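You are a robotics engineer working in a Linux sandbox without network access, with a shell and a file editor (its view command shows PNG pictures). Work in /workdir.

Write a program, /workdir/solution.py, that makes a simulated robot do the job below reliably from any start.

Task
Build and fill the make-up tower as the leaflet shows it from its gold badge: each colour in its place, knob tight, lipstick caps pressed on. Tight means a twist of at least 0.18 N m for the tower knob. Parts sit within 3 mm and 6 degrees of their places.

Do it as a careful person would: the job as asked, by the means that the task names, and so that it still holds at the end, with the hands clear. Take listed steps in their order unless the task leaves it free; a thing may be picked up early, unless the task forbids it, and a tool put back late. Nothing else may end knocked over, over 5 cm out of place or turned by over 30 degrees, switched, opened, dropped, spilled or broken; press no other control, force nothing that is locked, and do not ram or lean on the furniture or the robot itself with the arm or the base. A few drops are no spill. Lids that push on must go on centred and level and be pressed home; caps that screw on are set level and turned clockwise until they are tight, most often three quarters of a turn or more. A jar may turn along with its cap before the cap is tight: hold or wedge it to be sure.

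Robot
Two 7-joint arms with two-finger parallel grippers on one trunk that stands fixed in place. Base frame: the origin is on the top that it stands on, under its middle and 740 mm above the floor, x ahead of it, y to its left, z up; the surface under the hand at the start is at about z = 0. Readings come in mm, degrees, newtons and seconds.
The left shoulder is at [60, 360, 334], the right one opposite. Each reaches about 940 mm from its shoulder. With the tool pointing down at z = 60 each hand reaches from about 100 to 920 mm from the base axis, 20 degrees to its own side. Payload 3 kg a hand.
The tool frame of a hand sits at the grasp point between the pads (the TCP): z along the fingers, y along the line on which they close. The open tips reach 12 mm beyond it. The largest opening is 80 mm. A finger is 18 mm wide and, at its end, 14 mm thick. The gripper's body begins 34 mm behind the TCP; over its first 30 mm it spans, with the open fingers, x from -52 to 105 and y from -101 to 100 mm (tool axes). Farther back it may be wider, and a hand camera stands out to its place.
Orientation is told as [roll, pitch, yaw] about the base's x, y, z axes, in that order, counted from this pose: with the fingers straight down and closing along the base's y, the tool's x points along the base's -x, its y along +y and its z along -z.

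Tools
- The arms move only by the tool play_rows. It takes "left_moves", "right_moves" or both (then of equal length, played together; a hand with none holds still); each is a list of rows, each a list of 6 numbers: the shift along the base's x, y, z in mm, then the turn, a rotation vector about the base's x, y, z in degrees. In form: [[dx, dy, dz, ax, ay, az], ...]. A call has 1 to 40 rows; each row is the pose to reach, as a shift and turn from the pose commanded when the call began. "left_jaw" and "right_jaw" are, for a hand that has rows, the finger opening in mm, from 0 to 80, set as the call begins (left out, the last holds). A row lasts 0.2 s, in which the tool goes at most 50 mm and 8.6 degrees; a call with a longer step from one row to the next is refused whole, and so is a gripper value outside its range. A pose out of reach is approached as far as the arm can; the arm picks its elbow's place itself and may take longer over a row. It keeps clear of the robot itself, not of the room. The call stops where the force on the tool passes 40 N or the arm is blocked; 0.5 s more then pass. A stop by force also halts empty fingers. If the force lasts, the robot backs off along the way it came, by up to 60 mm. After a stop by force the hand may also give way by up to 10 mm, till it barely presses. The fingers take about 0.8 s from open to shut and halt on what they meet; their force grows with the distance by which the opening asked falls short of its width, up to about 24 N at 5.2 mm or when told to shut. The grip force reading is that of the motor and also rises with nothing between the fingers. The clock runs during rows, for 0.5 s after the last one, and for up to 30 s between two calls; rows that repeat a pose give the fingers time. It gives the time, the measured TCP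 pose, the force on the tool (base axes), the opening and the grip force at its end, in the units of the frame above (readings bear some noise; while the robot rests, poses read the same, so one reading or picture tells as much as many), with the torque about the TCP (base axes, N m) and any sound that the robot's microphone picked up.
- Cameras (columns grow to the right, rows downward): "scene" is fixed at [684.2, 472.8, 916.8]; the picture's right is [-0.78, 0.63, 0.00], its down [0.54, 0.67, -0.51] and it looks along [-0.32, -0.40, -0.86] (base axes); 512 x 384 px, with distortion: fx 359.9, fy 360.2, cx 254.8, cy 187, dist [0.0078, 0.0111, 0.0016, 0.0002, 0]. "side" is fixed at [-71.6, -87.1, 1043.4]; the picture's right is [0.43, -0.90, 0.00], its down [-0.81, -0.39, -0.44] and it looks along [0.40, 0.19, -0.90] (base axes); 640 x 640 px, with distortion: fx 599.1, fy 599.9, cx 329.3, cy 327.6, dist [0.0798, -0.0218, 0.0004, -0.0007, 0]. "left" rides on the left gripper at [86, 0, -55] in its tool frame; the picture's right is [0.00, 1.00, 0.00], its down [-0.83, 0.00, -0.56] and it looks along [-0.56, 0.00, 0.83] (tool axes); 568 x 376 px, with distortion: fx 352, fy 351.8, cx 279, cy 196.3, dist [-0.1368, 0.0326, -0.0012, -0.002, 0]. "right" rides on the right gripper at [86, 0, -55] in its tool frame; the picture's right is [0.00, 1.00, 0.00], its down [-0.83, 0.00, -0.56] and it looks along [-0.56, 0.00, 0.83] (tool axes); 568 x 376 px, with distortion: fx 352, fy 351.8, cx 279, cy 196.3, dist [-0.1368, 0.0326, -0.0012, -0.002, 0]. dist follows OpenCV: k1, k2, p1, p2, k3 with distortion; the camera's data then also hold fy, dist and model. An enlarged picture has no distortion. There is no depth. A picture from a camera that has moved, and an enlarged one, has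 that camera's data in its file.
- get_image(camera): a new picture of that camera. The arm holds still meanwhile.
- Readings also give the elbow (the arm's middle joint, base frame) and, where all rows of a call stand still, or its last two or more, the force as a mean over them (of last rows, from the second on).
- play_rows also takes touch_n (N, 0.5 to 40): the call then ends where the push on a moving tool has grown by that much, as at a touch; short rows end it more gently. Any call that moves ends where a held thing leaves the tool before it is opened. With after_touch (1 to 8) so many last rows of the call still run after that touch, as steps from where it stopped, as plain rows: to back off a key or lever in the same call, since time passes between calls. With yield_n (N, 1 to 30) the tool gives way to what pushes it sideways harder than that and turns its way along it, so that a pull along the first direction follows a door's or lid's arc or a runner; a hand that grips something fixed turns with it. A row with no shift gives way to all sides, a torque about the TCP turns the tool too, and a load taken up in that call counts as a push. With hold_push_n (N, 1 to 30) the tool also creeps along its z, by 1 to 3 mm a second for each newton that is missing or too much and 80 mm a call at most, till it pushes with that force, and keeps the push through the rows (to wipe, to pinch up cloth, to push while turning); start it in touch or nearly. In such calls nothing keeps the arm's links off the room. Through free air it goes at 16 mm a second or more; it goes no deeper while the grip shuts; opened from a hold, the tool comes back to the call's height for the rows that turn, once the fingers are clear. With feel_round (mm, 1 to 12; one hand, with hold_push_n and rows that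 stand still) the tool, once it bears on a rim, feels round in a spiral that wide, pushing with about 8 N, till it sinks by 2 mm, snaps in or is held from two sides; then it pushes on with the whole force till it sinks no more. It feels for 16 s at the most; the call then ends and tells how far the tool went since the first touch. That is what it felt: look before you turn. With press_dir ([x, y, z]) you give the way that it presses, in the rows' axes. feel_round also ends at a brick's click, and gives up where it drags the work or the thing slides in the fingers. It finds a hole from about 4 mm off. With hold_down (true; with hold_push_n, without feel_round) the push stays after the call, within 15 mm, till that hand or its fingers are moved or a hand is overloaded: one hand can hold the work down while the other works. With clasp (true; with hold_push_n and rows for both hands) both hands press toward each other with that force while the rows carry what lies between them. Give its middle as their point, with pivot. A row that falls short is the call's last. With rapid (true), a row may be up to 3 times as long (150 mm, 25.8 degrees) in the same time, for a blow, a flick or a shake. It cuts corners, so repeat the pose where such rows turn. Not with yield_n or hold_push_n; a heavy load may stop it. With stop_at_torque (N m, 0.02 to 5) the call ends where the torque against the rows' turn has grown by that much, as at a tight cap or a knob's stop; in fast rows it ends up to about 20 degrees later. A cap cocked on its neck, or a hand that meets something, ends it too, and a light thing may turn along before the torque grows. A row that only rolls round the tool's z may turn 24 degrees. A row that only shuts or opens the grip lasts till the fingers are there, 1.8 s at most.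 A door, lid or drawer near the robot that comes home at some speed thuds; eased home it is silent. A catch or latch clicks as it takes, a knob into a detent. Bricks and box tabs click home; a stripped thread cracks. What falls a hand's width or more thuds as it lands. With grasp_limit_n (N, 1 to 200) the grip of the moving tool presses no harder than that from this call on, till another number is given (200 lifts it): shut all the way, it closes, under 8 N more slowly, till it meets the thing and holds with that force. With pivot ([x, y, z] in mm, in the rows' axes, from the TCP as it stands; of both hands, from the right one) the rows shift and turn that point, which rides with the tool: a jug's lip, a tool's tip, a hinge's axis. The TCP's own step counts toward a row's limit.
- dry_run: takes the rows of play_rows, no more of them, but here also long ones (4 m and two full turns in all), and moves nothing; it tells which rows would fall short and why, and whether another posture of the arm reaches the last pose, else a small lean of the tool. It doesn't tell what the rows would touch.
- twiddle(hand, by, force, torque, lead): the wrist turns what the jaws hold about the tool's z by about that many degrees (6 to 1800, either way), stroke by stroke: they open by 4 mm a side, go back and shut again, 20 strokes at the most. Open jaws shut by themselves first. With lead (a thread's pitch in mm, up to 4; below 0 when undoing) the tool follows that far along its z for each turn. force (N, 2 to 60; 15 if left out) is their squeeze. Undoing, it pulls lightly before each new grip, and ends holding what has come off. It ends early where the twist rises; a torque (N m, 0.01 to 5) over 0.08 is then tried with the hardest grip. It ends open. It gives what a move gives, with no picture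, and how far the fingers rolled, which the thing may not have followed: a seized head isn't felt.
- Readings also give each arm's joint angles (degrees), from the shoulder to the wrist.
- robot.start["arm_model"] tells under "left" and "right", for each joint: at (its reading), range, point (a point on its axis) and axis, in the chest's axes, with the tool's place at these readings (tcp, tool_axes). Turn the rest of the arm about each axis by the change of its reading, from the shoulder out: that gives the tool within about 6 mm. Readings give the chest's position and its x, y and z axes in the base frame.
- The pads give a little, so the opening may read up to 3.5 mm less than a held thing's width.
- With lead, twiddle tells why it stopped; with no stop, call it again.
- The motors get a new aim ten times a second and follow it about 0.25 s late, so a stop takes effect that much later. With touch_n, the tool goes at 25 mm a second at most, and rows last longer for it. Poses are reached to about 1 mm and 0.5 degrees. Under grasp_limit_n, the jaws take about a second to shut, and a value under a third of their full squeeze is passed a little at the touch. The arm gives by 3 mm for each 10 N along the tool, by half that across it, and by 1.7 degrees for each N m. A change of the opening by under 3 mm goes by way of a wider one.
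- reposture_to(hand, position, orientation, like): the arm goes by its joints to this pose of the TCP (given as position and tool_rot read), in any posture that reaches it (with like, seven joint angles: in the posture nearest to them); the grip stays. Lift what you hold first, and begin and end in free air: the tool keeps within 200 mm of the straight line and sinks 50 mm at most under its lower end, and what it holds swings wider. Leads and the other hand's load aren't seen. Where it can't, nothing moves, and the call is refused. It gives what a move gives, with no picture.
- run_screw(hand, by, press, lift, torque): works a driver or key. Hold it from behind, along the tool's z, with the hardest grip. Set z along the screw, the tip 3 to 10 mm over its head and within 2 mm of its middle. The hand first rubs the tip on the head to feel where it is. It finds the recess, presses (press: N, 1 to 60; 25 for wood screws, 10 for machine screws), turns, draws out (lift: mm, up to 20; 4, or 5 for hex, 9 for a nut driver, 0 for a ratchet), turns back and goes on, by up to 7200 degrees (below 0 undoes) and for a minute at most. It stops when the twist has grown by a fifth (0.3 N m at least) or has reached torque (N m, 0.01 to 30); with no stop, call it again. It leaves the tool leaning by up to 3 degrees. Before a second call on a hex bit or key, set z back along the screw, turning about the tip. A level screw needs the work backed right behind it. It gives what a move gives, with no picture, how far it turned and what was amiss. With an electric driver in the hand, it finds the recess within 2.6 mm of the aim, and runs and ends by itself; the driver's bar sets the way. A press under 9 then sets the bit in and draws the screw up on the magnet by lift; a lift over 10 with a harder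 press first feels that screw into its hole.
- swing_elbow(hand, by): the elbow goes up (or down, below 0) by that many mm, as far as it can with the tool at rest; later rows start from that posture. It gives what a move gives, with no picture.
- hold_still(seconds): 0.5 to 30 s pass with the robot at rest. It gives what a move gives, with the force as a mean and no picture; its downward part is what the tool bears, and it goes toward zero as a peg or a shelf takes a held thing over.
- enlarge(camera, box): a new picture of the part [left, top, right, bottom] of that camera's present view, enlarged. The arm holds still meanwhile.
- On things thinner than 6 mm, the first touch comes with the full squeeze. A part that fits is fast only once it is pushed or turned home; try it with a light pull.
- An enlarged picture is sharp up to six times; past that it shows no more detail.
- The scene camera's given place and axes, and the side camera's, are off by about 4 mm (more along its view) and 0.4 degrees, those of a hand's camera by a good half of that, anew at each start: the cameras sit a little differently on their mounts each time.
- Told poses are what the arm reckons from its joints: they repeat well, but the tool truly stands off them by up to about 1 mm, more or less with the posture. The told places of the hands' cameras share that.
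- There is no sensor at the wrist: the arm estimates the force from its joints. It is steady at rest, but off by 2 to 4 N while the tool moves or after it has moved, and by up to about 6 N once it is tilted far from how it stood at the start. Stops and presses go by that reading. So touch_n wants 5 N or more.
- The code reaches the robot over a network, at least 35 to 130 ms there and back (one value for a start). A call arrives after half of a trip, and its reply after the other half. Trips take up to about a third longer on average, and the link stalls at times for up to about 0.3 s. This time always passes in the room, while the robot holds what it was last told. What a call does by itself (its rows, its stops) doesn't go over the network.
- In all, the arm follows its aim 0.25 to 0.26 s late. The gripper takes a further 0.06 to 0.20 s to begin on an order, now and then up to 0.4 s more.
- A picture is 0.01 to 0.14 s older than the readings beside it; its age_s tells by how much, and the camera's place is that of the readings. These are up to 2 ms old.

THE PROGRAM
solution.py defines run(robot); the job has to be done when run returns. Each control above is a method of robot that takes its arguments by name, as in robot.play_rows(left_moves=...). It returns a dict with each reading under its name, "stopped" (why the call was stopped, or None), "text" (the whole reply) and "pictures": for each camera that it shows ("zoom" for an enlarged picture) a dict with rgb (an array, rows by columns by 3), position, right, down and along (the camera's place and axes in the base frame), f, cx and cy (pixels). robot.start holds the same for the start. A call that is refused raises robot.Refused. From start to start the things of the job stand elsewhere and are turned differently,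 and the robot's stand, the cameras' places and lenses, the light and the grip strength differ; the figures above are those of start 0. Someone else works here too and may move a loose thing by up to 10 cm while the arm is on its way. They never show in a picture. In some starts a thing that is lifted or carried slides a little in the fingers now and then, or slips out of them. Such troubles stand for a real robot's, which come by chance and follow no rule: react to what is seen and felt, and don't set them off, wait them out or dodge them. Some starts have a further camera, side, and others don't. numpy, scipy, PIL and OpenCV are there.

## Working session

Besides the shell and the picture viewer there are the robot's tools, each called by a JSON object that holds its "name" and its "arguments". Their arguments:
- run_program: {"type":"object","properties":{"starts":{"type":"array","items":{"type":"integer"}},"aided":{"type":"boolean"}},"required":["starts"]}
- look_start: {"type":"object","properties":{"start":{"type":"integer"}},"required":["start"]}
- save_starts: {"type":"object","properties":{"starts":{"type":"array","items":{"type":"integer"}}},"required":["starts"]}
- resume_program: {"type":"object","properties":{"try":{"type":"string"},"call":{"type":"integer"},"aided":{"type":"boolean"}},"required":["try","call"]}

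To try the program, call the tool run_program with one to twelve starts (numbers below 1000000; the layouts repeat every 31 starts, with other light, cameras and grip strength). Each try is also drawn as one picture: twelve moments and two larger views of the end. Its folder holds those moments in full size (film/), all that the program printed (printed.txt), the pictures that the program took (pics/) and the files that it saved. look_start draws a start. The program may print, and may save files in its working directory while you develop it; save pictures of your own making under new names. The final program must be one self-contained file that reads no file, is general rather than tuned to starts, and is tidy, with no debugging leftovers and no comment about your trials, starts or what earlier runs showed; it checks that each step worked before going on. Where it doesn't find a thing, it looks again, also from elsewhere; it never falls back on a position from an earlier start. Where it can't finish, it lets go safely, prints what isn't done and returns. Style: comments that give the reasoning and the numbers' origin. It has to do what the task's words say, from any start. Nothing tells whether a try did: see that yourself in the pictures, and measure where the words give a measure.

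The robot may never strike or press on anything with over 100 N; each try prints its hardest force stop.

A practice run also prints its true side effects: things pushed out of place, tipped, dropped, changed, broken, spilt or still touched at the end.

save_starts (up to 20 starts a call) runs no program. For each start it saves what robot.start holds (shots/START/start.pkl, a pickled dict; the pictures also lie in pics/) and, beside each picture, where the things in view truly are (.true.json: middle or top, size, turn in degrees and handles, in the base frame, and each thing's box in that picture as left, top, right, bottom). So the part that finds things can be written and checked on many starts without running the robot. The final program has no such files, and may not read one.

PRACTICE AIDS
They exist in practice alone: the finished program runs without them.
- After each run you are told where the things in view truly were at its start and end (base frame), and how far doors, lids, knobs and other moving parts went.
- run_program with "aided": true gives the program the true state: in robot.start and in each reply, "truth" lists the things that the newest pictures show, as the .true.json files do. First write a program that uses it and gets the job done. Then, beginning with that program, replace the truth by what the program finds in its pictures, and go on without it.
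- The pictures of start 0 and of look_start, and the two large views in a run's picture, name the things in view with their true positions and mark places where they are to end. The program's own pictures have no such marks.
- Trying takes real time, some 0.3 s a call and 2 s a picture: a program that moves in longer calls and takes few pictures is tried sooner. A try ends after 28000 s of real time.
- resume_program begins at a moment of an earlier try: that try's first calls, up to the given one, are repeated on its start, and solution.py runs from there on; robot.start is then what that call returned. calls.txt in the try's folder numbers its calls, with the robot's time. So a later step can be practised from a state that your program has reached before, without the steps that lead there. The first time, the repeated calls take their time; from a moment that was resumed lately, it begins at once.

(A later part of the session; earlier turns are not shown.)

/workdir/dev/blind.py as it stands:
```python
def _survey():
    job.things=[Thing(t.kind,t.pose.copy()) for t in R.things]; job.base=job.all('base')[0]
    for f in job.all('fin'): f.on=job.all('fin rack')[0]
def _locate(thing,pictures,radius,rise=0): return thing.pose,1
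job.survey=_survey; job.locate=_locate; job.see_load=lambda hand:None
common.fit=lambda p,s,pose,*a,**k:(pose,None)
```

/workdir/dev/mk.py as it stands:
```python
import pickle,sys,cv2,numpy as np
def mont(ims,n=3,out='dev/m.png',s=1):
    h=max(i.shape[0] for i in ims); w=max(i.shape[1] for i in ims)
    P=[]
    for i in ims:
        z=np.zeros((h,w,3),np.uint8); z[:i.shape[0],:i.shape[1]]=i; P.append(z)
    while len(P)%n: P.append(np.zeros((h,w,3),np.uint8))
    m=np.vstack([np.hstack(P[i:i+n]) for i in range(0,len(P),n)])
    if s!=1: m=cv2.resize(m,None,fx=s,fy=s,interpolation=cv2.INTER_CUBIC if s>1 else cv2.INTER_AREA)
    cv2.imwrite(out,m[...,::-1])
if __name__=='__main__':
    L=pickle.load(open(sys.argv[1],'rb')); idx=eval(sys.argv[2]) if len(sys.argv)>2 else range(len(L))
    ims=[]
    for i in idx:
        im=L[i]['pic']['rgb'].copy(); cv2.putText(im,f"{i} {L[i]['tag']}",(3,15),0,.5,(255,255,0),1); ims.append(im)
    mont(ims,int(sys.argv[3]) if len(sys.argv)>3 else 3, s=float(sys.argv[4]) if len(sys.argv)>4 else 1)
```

```bash
cd /workdir; cat src/d_arm.py; cat dev/harness.py dev/build.py dev/x5.py
```

```text
# ---------------------------------------------------------------- the arms

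DOWN = np.diag([-1.0, 1.0, -1.0, 1.0])  # the tool's axes at roll, pitch and yaw zero
CAMERA = shift(86, 0, -55) @ turn(y=-34.18) @ turn(z=90)  # the hand camera in the tool frame, as told
PAD = 3.5  # the pads run from 5 behind the TCP to 12 beyond it; this is their middle

# The post between the arms with its foot and bracket, measured in pictures.
POST = [cylinder(50, 0, 50), cylinder(44, 50, 88), box((-125, 72), (-26, 26), (88, 104)),
        cylinder(27, 104, 118, None, -98), cylinder(16, 104, 1200)]


def tool_pose(position, yaw, lean=0.0):
    """Fingers down; a lean above zero lifts the camera's side of the hand."""
    return shift(*position) @ turn(z=yaw) @ turn(y=lean) @ DOWN


def beads(start, end, count, radius):
    return np.c_[np.linspace(start, end, count), np.full(count, radius)]


def hand_balls(opening):
    """Balls (x, y, z, radius) in the tool frame that fill the gripper.

    A finger is 14 thick at its pad and flares to 26 at 21 behind the TCP.
    """
    balls = [beads((x, -89, -46), (x, 89, -46), 15, 12) for x in (-8, 8)]
    balls += [beads((0, -72, -72), (0, 72, -72), 7, 30), beads((0, -72, -122), (0, 72, -122), 2, 22),
              beads((-39, 0, -57), (-39, 0, -76), 2, 16), beads((88, 0, -64), (88, 0, -64), 1, 22),
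              beads((40, 0, -86), (60, 0, -78), 2, 10), beads((0, 0, -128), (0, 0, -215), 3, 47)]
    for side, x in itertools.product((-1, 1), (-7, 0, 7)):
        tip, knuckle = side * (opening / 2 + 12), side * (opening / 2 + 24)
        balls += [beads((x, tip, 10), (1.1 * x, knuckle, -21), 6, 2),
                  beads((x, side * (opening / 2 + 2), 10), (1.1 * x, knuckle, -30), 2, 2)]
    return np.vstack(balls)


class Arm:
    """The kinematics and bulk of one arm, from the model that the robot tells."""

    def __init__(self, model, chest):
        self.at = np.array(model["at"], float)
        self.low, self.high = np.array(model["range"], float).T
        self.points = carried(chest, model["point"])
        self.axes = unit(np.array(model["axis"]) @ chest[:3, :3].T)
        self.tool_at = shift(*carried(chest, model["tcp"]))
        axes = chest[:3, :3] @ np.array(model["tool_axes"]).T
        self.tool_at[:3, :3] = Rotation.from_matrix(axes).as_matrix()
        self.shoulder = shoulder = self.points[0]
        upper, elbow, wrist = self.points[2:5]
        forearm = wrist + self.axes[4] * ((elbow - wrist) @ self.axes[4])
        # The links are tubes of some 115 across; the joints' housings stand out along their axes.
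        links = {1: [beads(shoulder - 72 * self.axes[1], shoulder + 72 * self.axes[1], 3, 58)],
                 2: [beads(shoulder, upper, 6, 60)[1:]],
                 3: [beads(elbow - 55 * self.axes[3], elbow + 55 * self.axes[3], 3, 58)],
                 4: [beads(forearm, wrist, 7, 56)[:-1]],
                 5: [beads(wrist - 75 * self.axes[5], wrist + 10 * self.axes[5], 3, 52)]}
        self.link_of = np.concatenate([[k] * len(b) for k, rows in links.items() for b in rows])
        self.link_balls = np.vstack([b for rows in links.values() for b in rows])
        x, y = shoulder[:2]
        self.foot = [cylinder(74, 0, 25, None, x, y), cylinder(64, 25, 140, None, x, y),
                     cylinder(57, 140, 390, None, x, y),
                     box((x - 155, x), (y - 95, y + 95), (0, 25)), box((x - 130, x), (y - 65, y + 65), (25, 110))]

    def links(self, joints):
        """For rows of joint angles, how each link has moved from the model's posture."""
        angles = np.radians(joints - self.at)
        step = np.tile(np.eye(4), (len(joints), 1, 1))
        moves = [step.copy()]
        for axis, point, angle in zip(self.axes, self.points, angles.T):
            step[:, :3, :3] = Rotation.from_rotvec(angle[:, None] * axis).as_matrix()
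            step[:, :3, 3] = point - step[:, :3, :3] @ point
            moves.append(moves[-1] @ step)
        return np.stack(moves, 1)

    def tool(self, joints):
        return self.links(joints)[:, 7] @ self.tool_at

    def balls(self, joints, in_hand):
        """Centres and radii of the links' balls, followed by those given in the tool frame."""
        links = self.links(joints)
        moves = links[:, self.link_of]
        on_arm = np.einsum("nbij,bj->nbi", moves[..., :3, :3], self.link_balls[:, :3]) + moves[..., :3, 3]
        tool = links[:, 7] @ self.tool_at
        on_tool = in_hand[:, :3] @ tool[:, :3, :3].transpose(0, 2, 1) + tool[:, None, :3, 3]
        return np.concatenate([on_arm, on_tool], 1), np.r_[self.link_balls[:, 3], in_hand[:, 3]]

    def slack(self, joints):
        """How far the joints are from their nearest end."""
        return np.minimum(joints - self.low, self.high - joints).min(-1)

    def solve(self, poses, joints, rounds=40, wrap=True):
        """Joint angles for the poses by damped least squares from these, and which are reached."""
        joints = np.array(joints, float)
        low, high = self.low + 1.5, self.high - 1.5
        middle = (low[6] + high[6]) / 2
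        low[6], high[6] = -np.inf, np.inf  # the last joint is wrapped into its range afterwards
        for k in range(rounds + 1):
            links = self.links(joints)
            tool = links[:, 7] @ self.tool_at
            spin = Rotation.from_matrix(poses[:, :3, :3] @ tool[:, :3, :3].transpose(0, 2, 1))
            error = np.c_[(poses[:, :3, 3] - tool[:, :3, 3]) / 300, spin.as_rotvec()]
            if k == rounds:
                break
            axes = np.einsum("nkij,kj->nki", links[:, :7, :3, :3], self.axes)
            points = np.einsum("nkij,kj->nki", links[:, :7, :3, :3], self.points) + links[:, :7, :3, 3]
            slopes = np.concatenate([np.cross(axes, tool[:, None, :3, 3] - points) / 300, axes], 2)
            # The spare freedom keeps the elbow up and eases joints out of the last 15 degrees of their range.
            wish = np.radians(np.maximum(low + 15 - joints, 0) - np.maximum(joints - high + 15, 0))
            wish[:, 2] -= np.radians(joints[:, 2]) / 2
            wish *= 0.3 * (k < rounds - 4)
            # A joint that is pressed against its end leaves the work to the others.
            pull = np.einsum("nki,ni->nk", slopes, error)
            slopes[((joints <= low) & (pull < 0)) | ((joints >= high) & (pull > 0))] = 0
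            rest = error - np.einsum("nki,nk->ni", slopes, wish)
            square = slopes.transpose(0, 2, 1) @ slopes + 1e-3 * np.eye(6)
            step = wish + (slopes @ np.linalg.solve(square, rest[..., None]))[..., 0]
            step *= np.minimum(1, 0.4 / (np.abs(step).max(1, keepdims=True) + 1e-9))
            joints = np.clip(joints + np.degrees(step), low, high)
        if wrap:
            joints[:, 6] = (joints[:, 6] - middle + 180) % 360 - 180 + middle
        return joints, (np.linalg.norm(error, axis=1) < 1 / 300) & (self.slack(joints) > 1)

    def seeds(self, poses):
        """Starting angles: elbow up, and swung round to face each pose."""
        towards = poses[:, :3, 3] - 150 * poses[:, :3, 2] - self.shoulder
        joints = np.tile([0.0, 10, 0, 130, 0, 50, 0], (len(poses), 1))
        joints[:, 0] += np.degrees(np.arctan2(towards[:, 1], towards[:, 0])) * self.axes[0, 2]
        # The last joint starts so that the hand is already turned the right way round.
        reached = self.tool(joints)
        spin = Rotation.from_matrix(reached[:, :3, :3].transpose(0, 2, 1) @ poses[:, :3, :3]).as_quat()
        joints[:, 6] += np.degrees(2 * np.arctan2(spin[:, 2], spin[:, 3])) * (self.axes[6] @ self.tool_at[:3, 2])
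        return joints

    def posture(self, pose):
        return self.solve(pose[None], self.seeds(pose[None]))[0][0]
# ======== development harness
import pickle as _pk, time as _tm, sys as _sys, os as _os
def _fmt(v):
    if isinstance(v,np.ndarray) and v.shape==(4,4): return '<%.1f %.1f %.1f|%.1f%s>'%(*v[:3,3],heading(v),' s%.1f'%slant(v) if slant(v)>.05 else '')
    if isinstance(v,(np.ndarray,list,tuple)): return '['+' '.join(_fmt(x) for x in v)+']'
    if isinstance(v,(float,np.floating)): return ('%.2f' if abs(v)<3 else '%.1f')%v
    return str(v)
class Proxy:
    def __init__(s,robot,n=0): s.r=robot; s.start=robot.start; s.Refused=robot.Refused; s.n=n; s.last=None; s.npic=0; s.spent=0; s.t0=_tm.time(); s.simt=0
    def __getattr__(s,name):
        def f(**k):
            t=_tm.time(); r=getattr(s.r,name)(**k); s.spent+=_tm.time()-t; s.n+=1; s.last=r; s.simt=r.get('time',s.simt)
            with open('calls.pkl','ab') as o: _pk.dump((s.n,name,k,r),o)
            return r
        return f
_P=None
def note(*a):
    with open('notes.txt','a') as o: o.write('%d '%_P.n+' '.join(_fmt(x) for x in a)+'\n')
def snapshot(job,tag):
    d=dict(n=_P.n,start={k:v for k,v in _P.start.items() if k not in('pictures','text','truth')},done=len(STEPS)-len(_STEPS),slots=job.slots,
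           things=[dict(kind=t.kind,pose=t.pose,on=job.things.index(t.on) if t.on else None) for t in job.things],
           hands=[{k:((job.things.index(v) if v else None) if k=='load' else v) for k,v in vars(h).items() if k not in('robot','arm','resting')} for h in job.hands])
    _pk.dump(d,open(f'state_{_P.n:04d}_{tag}.pkl','wb'))
def restore(path):
    import base64; d=_pk.loads(base64.b64decode(path)); _P.start=d['start']; _P.n=d['n']
    job=Job(_P); job.things=[Thing(t['kind'],t['pose']) for t in d['things']]
    for x,t in zip(job.things,d['things']): x.on=None if t['on'] is None else job.things[t['on']]
    job.slots=d.get('slots',[]); job.base=job.all('base')[0]; del _STEPS[:d['done']]
    for h,v in zip(job.hands,d['hands']):
        vars(h).update(v); h.load=job.things[h.load] if h.load is not None else None
    return job
RESUME=None
_STEPS=list(STEPS)
def main(job):
    try: job.build(_STEPS)
    except Trouble as t: print('Stopped:',t,len(_STEPS)); note('STOPPED',t)
    job.withdraw()
_pers=Job.persist; _again=Scene.find_again
def _persist(self,step,*a):
    snapshot(self,step.__name__+'_'+a[0].kind); return _pers(self,step,*a)
def _find_again(self,lost):
    snapshot(self,'lost%d'%self.things.index(lost)); return _again(self,lost)
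Job.persist=_persist; Scene.find_again=_find_again
def run(robot):
    global _P
    _P=Proxy(robot)
    job=restore(RESUME) if RESUME else Job(_P)
    try: main(job)
    except Exception:
        import traceback; note(traceback.format_exc()); print(traceback.format_exc().splitlines()[-1][:100])
    note('END real',round(_tm.time()-_P.t0),'in calls',round(_P.spent),'sim',_P.simt,'cpu',round(_tm.process_time()))
import sys
names=['a_base','b_parts','d_arm','c_vision','e_rig','f_scene','g_job']
if len(sys.argv)>1 and sys.argv[1]=='final':
    open('/workdir/solution.py','w').write(''.join(open(f'/workdir/src/{n}.py').read() for n in names))
else:
    extra=sys.argv[1] if len(sys.argv)>1 else ''
    s=''.join(open(f'/workdir/src/{n}.py').read() for n in names)+'\n'+open('/workdir/dev/harness.py').read()+'\n'+(open(extra).read() if extra else '')
    import re,base64
    m=re.search(r"^RESUME='(.*)'",s,re.M)
    if m: s=s.replace(m.group(0),'RESUME=%r'%base64.b64encode(open(m.group(1),'rb').read()))
    open('/workdir/solution.py','w').write(s)
RESUME='/workdir/runs/021_start1/state_0263_tighten_knob.pkl'
def base(): return [(t['centre'][:2],t['yaw']) for t in _P.last.get('truth',[]) if 'base' in t['name']]
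def main(job):
    _P.n=325
    hand=job.hands[0]; hand.read(dict(_P.r.start,stopped='x'))
    def tool(yaw,h=0): return tool_pose((350.2,-0.2,110+h),yaw)
    def say(tag): note(tag,'yaw',heading(hand.pose@DOWN),'z',hand.pose[2,3],'Fz',hand.force[2],'Tz',hand.torque[2],'w',hand.width,_P.last['left_finger_force'],base(),(_P.last['stopped'] or '')[:50],hand.heard)
    def play(rows,*a,**k):
        st=hand.play(rows,*a,**k)
        if not st: hand.aim=rows[-1]
        return st
    def roll(a,b,step,h=0,**k): return play([tool(y,h) for y in np.linspace(a,b,int(abs(b-a)/step)+1)[int(step<8):]],**k)
    def steps(tag,a,b,h,d=6,**k):
        d=d*np.sign(b-a)
        for y in np.arange(a,b,d): roll(y,y+d,2,h,**k); say(tag)
    def regrip(a,b,h,lim):
        hand.play([tool(a)],38); hand.play([tool(a)]); say('open'); roll(a,b,10) if a!=b else None; hand.jaws(0,grasp_limit_n=lim); play([tool(b,h)]); say('press %d'%lim)
    regrip(60,60,-3.5,34)
    roll(60,-80,10,-3.5); say('fast')
    steps('A',-80,-134,-3.5)
    for lim in (20,27,34,200):
        regrip(heading(hand.pose@DOWN),-60,-3.5,lim)
        steps(lim,-60,-96,-3.5)
    regrip(heading(hand.pose@DOWN),-60,-3.5,34)
    roll(-60,-150,12,-3.5,stop_at_torque=.25); say('stop')
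    regrip(heading(hand.pose@DOWN),-60,-3.5,34)
    roll(-60,-150,12,-3.5); say('no stop')
    regrip(heading(hand.pose@DOWN),-150,-3.5,200)
    steps('undo',-150,-90,-3.5)
```

```bash
cd /workdir; cat src/c_vision.py
```

```text
# ---------------------------------------------------------------- pictures

# Red, green and blue of faces that look up, in parts of the table's grey, as measured in pictures.
PAINTS = {"table": (0.85, 0.85, 0.85), "white": (1.6, 1.53, 1.43), "shine": (0.6, 0.6, 0.6), "pad": (0.25, 0.25, 0.25),
          "gold": (1.2, 0.93, 0.42), "fin": (1.6, 1.0, 0.94), "wood": (1.3, 0.9, 0.6), "dark wood": (0.8, 0.55, 0.4),
          "black": (0.5, 0.5, 0.5), "yellow": (1.87, 1.57, 0.6), "green": (1.13, 1.43, 1.08),
          "blue": (0.92, 1.13, 1.47), "purple": (0.8, 0.46, 0.8), "pink": (1.5, 0.9, 1.04),
          "orange": (1.55, 0.87, 0.52), "red": (1.3, 0.45, 0.46), None: (np.nan,) * 3}


def tint(colours):
    """Hue and strength of colours, whatever their brightness, as complex numbers."""
    red, green, blue = np.moveaxis(np.log(np.asarray(colours) + 0.03), -1, 0)
    return (red - blue) / 2 ** 0.5 + 1j * (red + blue - 2 * green) / 6 ** 0.5


def likeness(colours, paint):
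    """From 0 to 1, how much the colours look like the paint. Shine and blur weaken a hue but keep it."""
    seen = tint(colours)
    if paint in ("white", "black"):
        return np.clip((0.25 - np.abs(seen)) / 0.1, 0, 1)
    wanted = tint(PAINTS[paint])
    seen = seen * np.conj(wanted) / abs(wanted)
    strong = np.clip(2.5 * seen.real / abs(wanted) - 0.5, 0, 1)
    return strong * np.exp(-(seen.imag / (0.03 + 0.2 * np.abs(seen))) ** 2)


def table_grey(rgb):
    """The middle one of the colours without much hue, which is the table's."""
    sample = rgb[::4, ::4].reshape(-1, 3) + 1.0
    plain = np.abs(tint(sample)) < 0.22
    return np.median(sample[plain] if plain.any() else sample, 0)


def camera_pose(data):
    pose = shift(*data["position"])
    pose[:3, :3] = Rotation.from_matrix(np.column_stack([data["right"], data["down"], data["along"]])).as_matrix()
    return pose


class Picture:
    """One picture of a hand camera, in parts of the table's grey. `riders` are the fingers and their load."""

    def __init__(self, data, grey, camera, riders):
        self.camera, self.riders = camera, riders
        self.focal = np.array([data["f"], data.get("fy", data["f"])])
        self.centre = np.array([data["cx"], data["cy"]])
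        self.lens = np.array(data.get("dist", np.zeros(5)), float)
        self.size = np.array(data["rgb"].shape[1::-1])
        self.colours = cv2.GaussianBlur((data["rgb"] / grey).astype(np.float32), (0, 0), 0.7)

    def without(self, count):
        """The same picture, with the last so many riders no longer taken to hide anything."""
        bare = copy(self)
        bare.riders = self.riders[:-count]
        return bare

    def pixels(self, points, camera=None):
        camera = self.camera if camera is None else camera
        local = (points - camera[:3, 3]) @ camera[:3, :3]
        x, y = np.moveaxis(np.clip(local[..., :2] / np.maximum(local[..., 2:], 1), -1.5, 1.5), -1, 0)
        k1, k2, p1, p2, k3 = self.lens
        square = x * x + y * y
        radial = 1 + square * (k1 + square * (k2 + square * k3))
        bent = np.stack([x * radial + 2 * p1 * x * y + p2 * (square + 2 * x * x),
                         y * radial + 2 * p2 * x * y + p1 * (square + 2 * y * y)], -1)
        return bent * self.focal + self.centre

    def inside(self, pixels, margin=3):
        return ((pixels > margin) & (pixels < self.size - 1 - margin)).all(-1)

    def at(self, pixels, image=None):
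        """The colours, or another image's values, at a table of pixels."""
        return cv2.remap(self.colours if image is None else image, pixels.astype(np.float32), None,
                         cv2.INTER_LINEAR, borderMode=cv2.BORDER_REPLICATE)

    def cover(self, solids):
        """An image that is one where the fingers or these solids are."""
        image = np.zeros(self.size[::-1], np.float32)
        for solid in [*self.riders, *solids]:
            rim = np.exp(2j * np.pi * np.arange(12) / 12) if solid.round else np.array([1 + 1j, 1 - 1j, 1j - 1, -1 - 1j])
            corners = np.c_[np.tile(np.c_[rim.real, rim.imag], (2, 1)), np.repeat([-1, 1], len(rim))] * solid.half
            corners = carried(solid.pose, corners)
            if ((corners - self.camera[:3, 3]) @ self.camera[:3, 2] > 20).all():
                cv2.fillConvexPoly(image, cv2.convexHull(self.pixels(corners).astype(np.int32)), 1)
        return cv2.dilate(image, np.ones((5, 5)))

    def shows(self, points, others=()):
        """Which of the points are in the picture and not hidden."""
        eye = self.camera[:3, 3]
        hidden = cast(eye, unit(points - eye), [*self.riders, *others])[2] < np.linalg.norm(points - eye, axis=1)
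        return self.inside(self.pixels(points)) & ~hidden


# ---------------------------------------------------------------- matching shapes to pictures

def edges(solid, eye, spacing):
    """Rows of point, direction and the way to the rounded corner, along the solid's edges."""
    def line(start, end):
        count = max(3, round(np.linalg.norm(end - start) / spacing))
        points = start + np.outer((np.arange(count) + 0.5) / count, end - start)
        return np.c_[points, np.tile(unit(end - start), (count, 1)), np.zeros((count, 3))]

    rows, (radius, _, half) = [], solid.half
    if solid.round:
        eye = carried(inverse(solid.pose), eye)
        for wall, z in itertools.product([radius, solid.bore][:1 + bool(solid.bore)], (-half, half)):
            angles = np.linspace(0, 2 * np.pi, round(2 * np.pi * wall / spacing), endpoint=False)
            out = np.c_[np.cos(angles), np.sin(angles), 0 * angles]
            sunk = -0.29 * solid.fillet * (z > 0) * (out + [0, 0, 1])  # a quarter round's middle
            rows.append(np.c_[wall * out + [0, 0, z], np.cross([0, 0, 1], out), sunk])
        for side in (-1, 1) if np.hypot(*eye[:2]) > radius else ():
            angle = np.arctan2(eye[1], eye[0]) + side * np.arccos(radius / np.hypot(*eye[:2]))
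            limb = radius * np.array([np.cos(angle), np.sin(angle), 0])
            rows.append(line(limb - [0, 0, half], limb + [0, 0, half - solid.fillet]))
    else:
        for corner, axis in itertools.product(itertools.product((-1, 1), repeat=3), range(3)):
            if corner[axis] < 0:
                start = solid.half * corner
                rows.append(line(start, start * (1 - 2 * np.eye(3)[axis])))
    rows = np.vstack(rows).reshape(-1, 3, 3) @ solid.pose[:3, :3].T
    rows[:, 0] += solid.pose[:3, 3]
    return rows


class Outline:
    """The edges of a shape that a picture should show, and the step in colour across each.

    Looking for that very step keeps a match off shadows and off the other side of a thin wall.
    """

    def __init__(self, picture, shape, pose, others, camera=None):
        camera = picture.camera if camera is None else camera
        eye, solids = camera[:3, 3], placed(pose, shape)
        depth = np.linalg.norm(pose[:3, 3] - eye)
        spacing = max(1 + max(solid.half.max() for solid in shape) / 35, 2.5 * depth / picture.focal[0])
        rows = [edges(solid, eye, spacing) for solid in solids]
        owner = np.repeat(np.arange(len(rows)), [len(r) for r in rows])
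        points, directions, sunk = np.moveaxis(np.vstack(rows), 1, 0)
        across = unit(np.cross(points - eye, directions))
        solids += [*others, *picture.riders]
        paints = np.array([PAINTS[solid.paint] for solid in solids] + [PAINTS["table"]])
        sides, own = [], []
        for side in (-0.2, 0.2):
            which, normals, far = cast(eye, unit(points + side * across - eye), solids)
            # Upright faces get about half the light, and what lies behind an edge is in its shade.
            shade = (0.55 + 0.45 * normals[:, 2].clip(0)) * np.where((which == owner) | (which < 0), 1, 0.87)
            sides.append(paints[which] * shade[:, None])
            own.append(which == owner)
        step = np.nan_to_num(sides[1] - sides[0])
        pixels = picture.pixels(points + sunk, camera)
        along = unit(picture.pixels(points + sunk + 0.1 * directions, camera) - pixels)
        normals = along[:, ::-1] * [-1, 1]
        scale = ((picture.pixels(points + sunk + across, camera) - pixels) * normals).sum(1)
        size = np.linalg.norm(step, axis=1)
        keep = (own[0] | own[1]) & (size > 0.2) & picture.inside(pixels)
        self.picture, self.count = picture, keep.sum()
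        self.points = carried(inverse(pose), (points + sunk)[keep])
        self.normals = (normals * np.sign(scale)[:, None])[keep]
        self.scale = np.abs(scale[keep])  # pixels to a mm
        # Shadows change the brightness but not the hue, so a step in hue is trusted where there is one.
        hue = step - step.mean(1, keepdims=True)
        sought = hue + (step - hue) * np.clip(1.5 - np.linalg.norm(hue, axis=1, keepdims=True) / 0.14, 0.05, 1)
        self.step = sought[keep] / (sought * step)[keep].sum(1, keepdims=True)
        self.weights = np.minimum(size[keep], 0.8)
        self.inward = np.where(own[1], 1.0, -1.0)[keep]
        self.paints = np.array([solid.paint for solid in shape], object)[owner[keep]]

    def found(self, spots, half):
        """The steps across the edges (the last axis but one of `spots`), in parts of those expected."""
        found = ((self.picture.at(spots + half) - self.picture.at(spots - half)) * self.step).sum(-1)
        return np.where(self.paints == "shine", np.abs(found), found)  # shine may be light or dark

    def agreement(self, poses, width):
        """For each pose, the weighted sum of the steps that are found within `width` mm."""
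        pixels = self.picture.pixels(self.points @ poses[:, :3, :3].transpose(0, 2, 1) + poses[:, None, :3, 3])
        half = self.normals * np.maximum(width * self.scale, 1.3)[:, None]
        return np.clip(self.found(pixels, half) / 0.5, -1, 1) @ self.weights

    def painted(self, pose, paint):
        """The likeness to the paint just inside the edges that should have it."""
        pixels = self.picture.pixels(carried(pose, self.points))
        pixels += self.normals * (self.inward * np.maximum(self.scale, 2))[:, None]
        return likeness(self.picture.at(pixels[None])[0], paint)[self.paints == paint]

    def measure(self, pixels, reach):
        """How far from these pixels the steps lie within `reach` mm, and how sure each is."""
        span = np.maximum(reach * self.scale, 1.5)[:, None]
        offsets = np.linspace(-1, 1, 21) * span
        found = self.found(pixels + offsets.T[..., None] * self.normals, self.normals * np.maximum(span / 8, 0.8)).T
        best = (found * np.exp(-0.5 * (offsets / span) ** 2)).argmax(1)
        rows = np.arange(len(best))
        for _ in range(3):  # the nearer steps were favoured; this climbs to the chosen one's peak
            best = np.clip(best, 1, 19)
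            best += np.sign(found[rows, best + 1] - found[rows, best - 1]).astype(int) * (
                np.maximum(found[rows, best + 1], found[rows, best - 1]) > found[rows, best])
        inner = np.clip(best, 1, 19)
        before, peak, after = (found[rows, inner + k] for k in (-1, 0, 1))
        fine = np.clip(0.5 * (before - after) / np.minimum(before - 2 * peak + after, -1e-6), -1, 1)
        sure = np.clip(peak / 0.2, 0, 1) ** 2 * (best == inner) * self.weights
        return offsets[rows, inner] + fine * span[:, 0] / 10, sure


def outlines(pictures, shape, pose, others):
    middle = carried(pose, [0, 0, 15])
    near = [solid for solid in others if distance(middle, solid) < 250]
    found = [Outline(picture, shape, pose, near) for picture in pictures
             if picture.inside(picture.pixels(middle), -picture.size[0] / 4)]
    return [outline for outline in found if outline.count >= 12]


def changed(pose, frame, change):
    """The pose after a shift and turn in the frame's axes, about the frame's origin."""
    return frame @ shift(*change[:3]) @ turn(*change[3:]) @ inverse(frame) @ pose


ON_TABLE = (20, 20, 0, 0, 0, 20)  # how far a standing thing may be off: x, y, z and the turns about them


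def fit(pictures, shape, pose, others=(), spread=ON_TABLE, frame=None, reaches=(3, 1.5, 0.7), camera_spread=(0,) * 6):
    """Moves a shape, and the camera on its mount if that has a spread, till the edges match.

    The spreads are the errors to be expected, in the axes of `frame` and of the camera.
    """
    frame = shift(*pose[:3, 3]) if frame is None else frame
    spread = np.r_[spread, camera_spread].astype(float)
    free, change = np.flatnonzero(spread), np.zeros(12)
    near = [solid for solid in others if distance(pose[:3, 3], solid) < 250]

    def state(change):
        return changed(pose, frame, change[:6]), shift(*change[6:9]) @ turn(*change[9:])

    for reach in reaches:
        trials = [state(change + 0.05 * np.eye(12)[k]) for k in free]
        now, mount = state(change)
        slopes, offsets, weights = [], [], []
        for picture in pictures:
            outline = Outline(picture, shape, now, near, picture.camera @ mount)
            if outline.count < 12:
                continue
            pixels = picture.pixels(carried(now, outline.points), picture.camera @ mount)
            offset, sure = outline.measure(pixels, reach)
            moves = [picture.pixels(carried(p, outline.points), picture.camera @ m) - pixels for p, m in trials]
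            # A pixel's noise and the shape's own error make one unit; neighbours err alike, so that
            # a picture counts as some twenty measurements.
            error = np.hypot(0.4, (0.15 + reach / 6) * outline.scale)
            slopes.append((np.stack(moves, 1) * outline.normals[:, None]).sum(-1) / 0.05 / error[:, None])
            offsets.append(offset / error)
            weights.append(sure * 20 / max(outline.weights.sum(), 20))
        if not slopes:
            break
        slopes, offsets, weights = np.vstack(slopes), np.concatenate(offsets), np.concatenate(weights)
        step, prior = np.zeros(len(free)), spread[free] ** -2.0
        for tolerance in (9, 4, 2, 1.5, 1.5):
            weighted = slopes.T * weights / (1 + ((offsets - slopes @ step) / tolerance) ** 2)
            step = np.linalg.solve(weighted @ slopes + np.diag(prior), weighted @ offsets - prior * change[free])
        change[free] += step
    return state(change)


def match(pictures, shape, pose, others=(), paint=None):
    """From 0 to 1, how well the two best pictures show the shape there; None if none can tell."""
    scores = []
    for outline in outlines(pictures, shape, pose, others):
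        score = outline.agreement(pose[None], 0.6)[0] / (outline.weights.sum() + 2)
        if paint:
            colour = outline.painted(pose, paint)
            score *= min(1, 1.6 * colour.mean()) if len(colour) > 5 else 0.5
        scores.append(score)
    return np.mean(sorted(scores)[-2:]) if scores else None


def disc(radius, step):
    line = np.arange(-(radius // step), radius // step + 1) * step
    return np.array([(x, y, 0) for x in line for y in line if np.hypot(x, y) <= radius])


def search(pictures, shape, poses, shifts, others, step):
    """Of the poses, each tried with all the shifts, which lie a step apart, the one that fits best."""
    best, best_score = poses[0], -np.inf
    for pose in poses:
        trials = np.tile(pose, (len(shifts), 1, 1))
        trials[:, :3, 3] += carried(turn(z=heading(pose)), shifts)
        seen = outlines(pictures, shape, pose, others)
        if seen:
            scores = sum(o.agreement(trials, 0.7 * step) for o in seen) / sum(o.weights.sum() + 5 for o in seen)
            if scores.max() > best_score:
                best, best_score = trials[scores.argmax()], scores.max()
    return best


def settle(pictures, shape, poses, radius, others, step=1.5, spread=ON_TABLE):
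    """A search and a fit. Long edges outweigh short ones till they are matched, so it is done twice."""
    for _ in range(1 if all(solid.round for solid in shape) else 2):
        pose = search(pictures, shape, poses, disc(radius, step), others, step)
        poses = [fit(pictures, shape, pose, others, spread, reaches=(1.4 * step, 1.2, 0.7))[0]]
    return poses[0]


CELL = 4.0  # of the table's map, which reaches as far as the arms do
MAP = np.stack(np.meshgrid(np.arange(-180, 900, CELL), np.arange(-900, 900, CELL), indexing="ij"), -1)


class Overview:
    """Pictures laid over each other on a map of the table, to tell where to look for a thing."""

    def __init__(self, pictures):
        self.pictures, self.lookups = pictures, {}
        # The table is grey; the floor and the furniture round it are wood.
        plain = self.blend(lambda colours: np.abs(tint(colours)) < 0.2, 0)
        cells = cv2.findNonZero((blurred(np.nan_to_num(plain), 15) > 0.8).astype(np.uint8))
        self.table = np.zeros(MAP.shape[:2], np.uint8)
        if cells is not None:
            cv2.fillConvexPoly(self.table, cv2.convexHull(cells), 1)
        floor = blurred(np.nan_to_num(1 - plain), 45) > 0.58 * blurred(np.isfinite(plain), 45) + 0.01
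        self.table &= 1 - cv2.dilate(floor.astype(np.uint8), np.ones((5, 5)))

    def blend(self, level, height, others=()):
        """The mean over the pictures of an image made from their colours, for each cell at that height."""
        if height not in self.lookups:
            points = np.dstack([MAP, np.full(MAP.shape[:2], height)])
            self.lookups[height] = [picture.pixels(points).astype(np.float32) for picture in self.pictures]
        total, views = np.zeros((2, *MAP.shape[:2]))
        for picture, pixels in zip(self.pictures, self.lookups[height]):
            shown = picture.inside(pixels) & (picture.at(pixels, picture.cover(others)) < 0.5)
            total += shown * picture.at(pixels, level(picture.colours).astype(np.float32))
            views += shown
        return total / np.where(views > 0, views, np.nan)

    def spots(self, paint, height, radius, count, others):
        """The free places on the table where a patch of that paint and size stands out most."""
        def level(colours):
            bright = np.log(colours.min(-1) + 0.03)
            if paint == "black":  # a black lid may shine like the table, but its rim is always dark
                return 8 * np.clip(cv2.GaussianBlur(bright, (0, 0), 3) - bright - 0.04, 0, 0.2) * likeness(colours, paint)
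            return bright if paint == "white" else likeness(colours, paint)

        levels = np.nan_to_num(self.blend(level, height, others)) * self.table
        line = np.arange(-int(radius / CELL) - 2, int(radius / CELL) + 3) * CELL / (1.2 * radius)
        dome = np.clip(1 - line ** 2 - line[:, None] ** 2, 0, 1)
        inner, outer = cv2.filter2D(levels, -1, dome / dome.sum()), blurred(levels, 5)
        # It has to stand out on seven sides of eight: a neighbour may be alike, but a line isn't a patch.
        sides = [np.roll(outer, np.round(turn(z=45 * k)[:2, 0] * (1.3 * radius + 12) / CELL).astype(int), (0, 1))
                 for k in range(8)]
        patch = inner - np.sort(sides, 0)[-2]
        peaks = np.argwhere((inner == cv2.dilate(inner, np.ones((len(line) // 2 | 1,) * 2))) & (patch > 0.015))
        peaks = sorted(map(tuple, peaks), key=lambda cell: -patch[cell])[:80]
        points = np.array([[*MAP[cell], 10] for cell in peaks]).reshape(-1, 1, 3)
        return points[clearance(points, np.zeros(1), others) > 5, 0, :2][:count] if peaks else []

    def leaflet(self):
        """The leaflet's pose, from its foot: a straight step to white, 420 long and no longer."""
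        level = self.blend(lambda colours: np.log(colours.min(-1) + 0.03), 0)
        steps = np.nan_to_num(np.clip(np.roll(level, -1, 0) - np.roll(level, 1, 0), -0.3, 0.3))
        along = np.arange(-300, 301, CELL)
        best, pose = 0, None
        for yaw in range(-30, 31):
            kernel = np.zeros((91, len(along)), np.float32)
            cells = carried(turn(z=yaw), np.c_[0 * along, along, 0 * along])[:, :2] / CELL
            rows, columns = np.round(cells + np.array(kernel.shape) // 2).astype(int).T
            kernel[rows, columns] = np.where(np.abs(along) < 210, 1, -1)
            scores = cv2.filter2D(steps, -1, kernel, borderType=cv2.BORDER_CONSTANT) * (MAP[..., 0] > 300)
            if scores.max() > best:
                best, pose = scores.max(), shift(*MAP.reshape(-1, 2)[scores.argmax()]) @ turn(z=yaw)
        return pose if best > 10 else None

    def find(self, shape, paint, poses, others, tries=4, enough=1.0):
        """Scores and poses of the likeliest places of a shape that rests in one of these poses."""
        coloured = [solid for solid in placed(poses[0], shape) if solid.paint == paint]
        middle = np.mean([solid.pose[:3, 3] for solid in coloured], 0)
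        radius = max((np.abs(solid.pose[:2, 3] - middle[:2]) + np.abs(solid.pose[:2, :3]) @ solid.half).max()
                     for solid in coloured)
        found = []
        for spot in self.spots(paint, 10 * round(middle[2] / 10), radius, tries, others):
            trials = [shift(*spot) @ pose for pose in poses]
            pictures = nearest(self.pictures, trials[0], 3)
            pose = settle(pictures, shape, trials[::2], 28 + radius / 4, others, 2.2 + radius / 60)
            if len(poses) > 1 and (match(pictures, shape, pose, others) or 0) > 0.1:
                pose = settle(pictures, shape, [shift(*pose[:2, 3]) @ rest for rest in poses], 5, others, 2.2)
            if clearance(carried(pose, [[*middle[:2], 10]]), np.zeros(1), others) > min(radius, 19) - 8:
                found.append((match(pictures, shape, pose, others, paint) or 0, pose))
                if found[-1][0] > enough:
                    break
        return sorted(found, key=lambda item: -item[0])


def blurred(level, width):
    return cv2.GaussianBlur(level.astype(np.float32), (0, 0), width / CELL)


def nearest(pictures, pose, count):
    """The pictures that have this place nearest to their middle and not behind the fingers."""
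    middle = carried(pose, [[0, 0, 15]])
    showing = [picture for picture in pictures if picture.shows(middle)[0]]
    return sorted(showing, key=lambda picture: np.linalg.norm(picture.pixels(middle) - picture.centre))[:count]
```

```bash
cd /workdir; cat dev/mock.py dev/mklay.py dev/common.py
```

```text
"""Kinematic stand-in for the robot: python3 dev/mock.py '[0,1]' [blind] [events]"""
import sys,os,json,glob,pickle,time
sys.path.insert(0,'/workdir/dev')
from common import *
PAINTS['paper']=(2,2,2)
class Mock:
    Refused=RuntimeError
    def __init__(s,n,events=None):
        s.start=pickle.load(open(f'/workdir/shots/{n}/start.pkl','rb')); st=s.start; s.rng=rng=np.random.default_rng(n)
        T=[]
        for f in sorted(glob.glob(f'/workdir/shots/{n}/pics/*.true.json')):
            T+=[(k,p) for k,p in truth_things(json.load(open(f))['things']) if k in SHAPES and all(apart(p,q)>5 for _,q in T)]
        s.things=[Thing(k,p) for k,p in T]; fins=[p for k,p in T if k=='fin']
        r=fins[0].copy(); r[:3,3]=np.mean([p[:3,3] for p in fins],0)*[1,1,0]; s.things.append(Thing('fin rack',r))
        s.things.append(Thing('leaflet',shift(640,0,0)))
        L=pickle.load(open('/workdir/dev/layouts.pkl','rb'))
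        if n in L: s.things=[Thing(k,p) for k,p in L[n]]
        s.arm={h:Arm(st['arm_model'][h],shift(*st['chest position'])) for h in HANDS}
        s.fixed=POST+[x for h in HANDS for x in s.arm[h].foot]
        for k in [k for k,v in SOUGHT.items() for _ in range(v.count-sum(t.kind==k for t in s.things))]:
            while True:
                p=shift(rng.uniform(120,520),rng.uniform(-450,100) if k not in POTS else rng.uniform(100,450),0)@turn(z=rng.uniform(0,180)*(k=='wooden rack'))
                pts=carried(p,[[x,0,10] for x in ((-90,-45,0,45,90) if k=='wooden rack' else (0,))])
                if clearance(pts,np.zeros(len(pts)),s.solids(),90)>50: s.things.append(Thing(k,p)); break
        s.pose={h:read_pose(st,h) for h in HANDS}; s.q={h:np.array(st[h+'_joint angles']) for h in HANDS}
        s.w={h:80. for h in HANDS}; s.load={h:None for h in HANDS}; s.n=0; s.t=0; s.rays=None; s.events=events or {}; s.lifts=0; s.warn=[]
        s.base=next(t for t in s.things if t.kind=='base')
    def solids(s,*skip): return s.fixed+[x for t in s.things if t not in skip for x in t.solids()]
    def reply(s,stopped=None):
        r=dict(stopped=stopped,text='',time=s.t,heard=None)
        for h in HANDS:
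            r[h+'_position']=s.pose[h][:3,3].tolist(); r[h+'_tool_rot']=Rotation.from_matrix((s.pose[h]@DOWN)[:3,:3]).as_euler('xyz',degrees=True).tolist()
            r[h+'_joint angles']=s.q[h].tolist(); r[h+'_width']=s.w[h]; r[h+'_force']=[0,0,0]; r[h+'_ft_torque']=[0,0,0]; r[h+'_finger_force']=20
        return r
    def follow(s,h,rows):
        q=s.q[h]; out=[]
        for row in rows:
            P=nudged(s.pose[h],np.array(row)); qq,ok=s.arm[h].solve(P[None],q[None],14,False); q=qq[0]
            e=difference(s.arm[h].tool(qq)[0],P); out.append((P,q,np.abs(e).max()<2 and s.arm[h].slack(q)>-1))
        return out
    def dry_run(s,**k):
        s.n+=1; h=next(iter(k))[:-6]; F=s.follow(h,k[h+'_moves']); bad=[o for o in F if not o[2]]
        if bad: s.warn.append(f'{s.n} dry {h} {np.round(bad[0][0][:3,3])} {np.round(bad[0][1])}')
        return dict(text='would fall short' if bad else 'ok',stopped=None)
    def support(s,t):
        if t.kind=='base': return 0
        if apart(t.pose,s.base.pose)>80 or slant(t.pose)>20: return 4*(t.kind=='fin' and any(apart(t.pose,r.pose)<60 for r in s.things if r.kind=='fin rack'))
        return dict(fin=14,tray=70,knob=80,cap=110).get(t.kind,14 if t.kind in POTS else 76)
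    def lowest(s,t): return min(edges(x,np.array([0,0,1e3]),4)[:,0,2].min() for x in t.solids())
    def play_rows(s,**k):
        s.n+=1; stopped=None
        for h in HANDS:
            if h+'_moves' not in k: continue
            rows=np.array(k[h+'_moves']); assert len(rows)<=40
            P=[s.pose[h]]+[nudged(s.pose[h],r) for r in rows]; d=np.array([difference(a,b) for a,b in zip(P,P[1:])])
            assert np.linalg.norm(d[:,:3],axis=1).max()<=50,d
            assert all(np.linalg.norm(x[3:])<=8.6 or (np.linalg.norm(x[3:])<=24 and np.linalg.norm(np.cross(x[3:],p[:3,2]))<.5) for x,p in zip(d,P)),d
            if h+'_jaw' in k: s.jaw(h,k[h+'_jaw'])
            for P,q,ok in s.follow(h,rows):
                if not ok: s.warn.append(f'{s.n} {h} short {np.round(P[:3,3])} {np.round(q)}'); break
                up=P[2,3]-s.pose[h][2,3]; s.pose[h],s.q[h]=P,q; s.t+=.2
                t=s.load[h] and s.load[h][0]
                if t:
                    if t.kind=='base':
                        for x in s.things:
                            if x is not t and apart(x.pose,t.pose)<80: x.pose=P@s.load[h][1]@inverse(t.pose)@x.pose
                    t.pose=P@s.load[h][1]; low=s.lowest(t)-s.support(t)
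                    if low<0 and up<0 and ('touch_n' in k or 'hold_push_n' in k):
                        s.pose[h]=shift(z=-low)@P; t.pose=s.pose[h]@s.load[h][1]; stopped='touch' if 'touch_n' in k else None
                    if t.pose[2,3]>60 and s.lifts in s.events and up>0: stopped=s.event(h,s.events.pop(s.lifts))
                b=hand_balls(s.w[h]); near=[x for x in s.things if x is t or distance(P[:3,3],x.solids()[0]._replace(bore=0))<8 or x.kind=='tray' and apart(x.pose,P)<50 and P[2,3]-x.pose[2,3]<45]
                g=clearance(carried(P,b[:,:3]),b[:,3],[TABLE]+s.solids(*near))
                if g<-.3: s.warn.append(f'{s.n} {h} hit {g:.1f} {np.round(P[:3,3])}')
                if stopped: break
            if 'stop_at_torque' in k and not stopped and s.rng.random()<.5: stopped='torque'
        s.t+=.5; return s.reply(stopped)
    def event(s,h,e):
        t=s.load[h][0]
        if e=='slide': s.load[h]=(t,shift(0,0,3)@turn(y=8)@s.load[h][1]); return None
        s.load[h]=None; s.w[h]=0
        while True:
            p=shift(*(t.pose[:2,3]+s.rng.normal(0,50,2)))@turn(z=s.rng.uniform(0,360))
            if clearance(carried(p,[[0,0,10]]),np.zeros(1),s.solids(t),90)>(60 if t.kind in('tray','fin') else 45): break
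        t.pose=p@RESTS[t.kind][e]; return 'the held thing left the tool'
    def jaw(s,h,w):
        P=s.pose[h]
        if s.load[h] and w>s.w[h]:
            t=s.load[h][0]; t.pose=shift(z=s.support(t)-s.lowest(t))@t.pose; s.load[h]=None
        if s.load[h]: return
        if w<s.w[h]:
            ys=np.arange(-s.w[h]/2,s.w[h]/2,.1); pts=carried(P,np.c_[0*ys,ys,0*ys+PAD])
            for t in s.things:
                inside=ys[np.min([distance(pts,x) for x in t.solids()],0)<0]
                if len(inside) and (t.kind in HANDLING or t.kind=='base') and np.ptp(inside)>w:
                    t.pose=P@shift(y=-(inside[0]+inside[-1])/2)@inverse(P)@t.pose; s.load[h]=(t,inverse(P)@t.pose); s.w[h]=np.ptp(inside)-.6; s.lifts+=1; return
        s.w[h]=w
    def twiddle(s,hand,**k): s.n+=1; s.jaw(hand,s.w[hand]+8); return s.reply()
    def hold_still(s,**k):
        s.n+=1; r=s.reply()
        for h in HANDS: r[h+'_ft_torque']=[0,0,.4*bool(s.load[h])]
        return r
    def get_image(s,camera):
        s.n+=1; d=dict(s.start['pictures'][camera]); M=shift(86,0,-55); M[:3,:3]=np.column_stack([[0,1,0],[-.8273,0,-.5618],[-.5618,0,.8273]]); P=s.pose[camera]; C=P@M
        d.update(position=C[:3,3],right=C[:3,0],down=C[:3,1],along=C[:3,2])
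        if BLIND: d['rgb']=np.full((8,8,3),100,np.uint8); return dict(pictures={camera:d})
        if s.rays is None:
            g=np.stack(np.meshgrid(np.arange(568.),np.arange(376.)),-1).reshape(-1,1,2)
            u=cv2.undistortPoints(g,np.array([[d['f'],0,d['cx']],[0,d['fy'],d['cy']],[0,0,1]]),d['dist'])[:,0]; s.rays=unit(np.c_[u,np.ones(len(u))])
        w=s.w[camera]/2; S=s.solids()+placed(P,[box((-9,9),(k*w,k*(w+14)),(-34,12)) for k in(-1,1)])
        S+=placed(s.base.pose,[b for a in range(-9,10,3) for b in placed(turn(z=a),[box((86,87.4),(-2.5,2.5),(3,22),'gold')])])
        S=[x._replace(paint='paper') if x.half.max()==215 else x for x in S if np.linalg.norm(x.pose[:3,3]-C[:3,3])<900]
        which,nor,_=cast(C[:3,3],s.rays@C[:3,:3].T,S)
        col=np.nan_to_num(np.array([PAINTS[x.paint] for x in S]+[(1,1,1)]),nan=.3); col[[x.paint=='black' for x in S]+[False]]=.25
        im=col[which]*(.55+.45*nor[:,2:].clip(0)+.08*nor[:,:1])*110
        d['rgb']=np.clip(cv2.GaussianBlur(im.reshape(376,568,3),(0,0),.6)+s.rng.normal(0,1.5,(376,568,3)),0,255).astype(np.uint8)
        return dict(pictures={camera:d})
def _fmt(v):
    if isinstance(v,np.ndarray) and v.shape==(4,4): return '<%.1f %.1f %.1f|%.1f%s>'%(*v[:3,3],heading(v),' s%.1f'%slant(v) if slant(v)>.05 else '')
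    if isinstance(v,(np.ndarray,list,tuple)): return '['+' '.join(_fmt(x) for x in v)+']'
    if isinstance(v,(float,np.floating)): return ('%.2f' if abs(v)<3 else '%.1f')%v
    return str(v)
if __name__=='__main__':
    BLIND='blind' in sys.argv; events=eval(sys.argv[-1]) if '{' in sys.argv[-1] else {}
    import common
    for n in eval(sys.argv[1]):
        R=Mock(n,dict(events)); t0=time.time(); log=open(f'/tmp/mock{n}.txt','w',buffering=1)
        common.note=lambda *a: log.write('%d '%R.n+' '.join(_fmt(x) for x in a)+'\n')
        job=Job(R); Hand.calibrate=lambda s,p:None
        if BLIND:
            exec(open('/workdir/dev/blind.py').read())
        try: job.build(list(STEPS)); job.withdraw(); res='ok'
        except Exception:
            import traceback; res=traceback.format_exc()[-700:]
        print(n,res,'calls',R.n,'sim',round(R.t),'cpu',round(time.time()-t0),R.warn[:3],flush=True)
import sys; sys.path.insert(0,'/workdir/dev')
from rep import *
f='/workdir/dev/layouts.pkl'; L=pickle.load(open(f,'rb')) if os.path.exists(f) else {}
for d in sorted(glob.glob('/workdir/runs/0[2-9]*_start*')):
    n=int(d.split('start')[1])%31; S=sorted(glob.glob(d+'/state_*.pkl'))
    if S and n not in L:
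        s=pickle.load(open(S[0],'rb'))
        if s['n']<60 and len(s['things'])>=22: L[n]=[(t['kind'],t['pose']) for t in s['things']]
for n,f2 in SURV.items():
    if n in L: continue
    class Rb: start=pickle.load(open(f'/workdir/shots/{n}/start.pkl','rb'))
    job=Job(Rb); P=[]
    for e in pickle.load(open(f2,'rb')):
        h=job.hands[HANDS.index(e['hand'])]; h.pose=camera_pose(e['pic'])@inverse(CAMERA)
        class R2: get_image=staticmethod(lambda **k: dict(pictures={h.name:e['pic']}))
        h.robot=R2; P.append(h.look())
    O=Overview(P); lf=O.leaflet()
    if lf is None: print(n,'no leaflet'); lf=shift(640,0,0)
    job.things=[Thing('leaflet',lf)]
    b=O.find(SHAPES["base"][:2],"white",[np.eye(4)],job.others(),3); job.base=Thing('base',b[0][1]); job.things.append(job.base); job.find_missing(P)
    T=[x for g in glob.glob(f'/workdir/shots/{n}/pics/*.true.json') for x in truth_things(__import__('json').load(open(g))['things'])]
    job.base.pose=next(p for k,p in T if k=='base'); L[n]=[(t.kind,t.pose) for t in job.things]; print(n,len(L[n]),flush=True)
pickle.dump(L,open(f,'wb')); print(sorted(L))
import pickle, glob, sys, re, time
sys.path.insert(0,'/workdir/dev')
from mk import mont
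import os
for f in ('a_base','b_parts','d_arm','c_vision','e_rig','f_scene','g_job'):
    if os.path.exists(f'/workdir/src/{f}.py'): exec(compile(open(f'/workdir/src/{f}.py').read(),f'/workdir/src/{f}.py','exec'))
def kind_of(name):
    for k in ('base','fin','tray','cap','knob'):
        if name.endswith(k): return k
    return name.split()[0]
def truth_things(T):
    out=[]
    for t in T:
        k=kind_of(t['name']); c=t['centre']
        out.append((k,shift(c[0],c[1],t['foot_top_z'][0])@turn(z=t['yaw']-(90 if k=='base' else 0))))
    return out
def read_pose(r,h):
    T=shift(*r[h+'_position']); T[:3,:3]=Rotation.from_euler('xyz',r[h+'_tool_rot'],degrees=True).as_matrix(); return T@DOWN
SURV={int(re.search(r'start(\d+)',f).group(1)):f for f in glob.glob('/workdir/runs/01[01]_start*/log.pkl')}
def note(*a): pass
```

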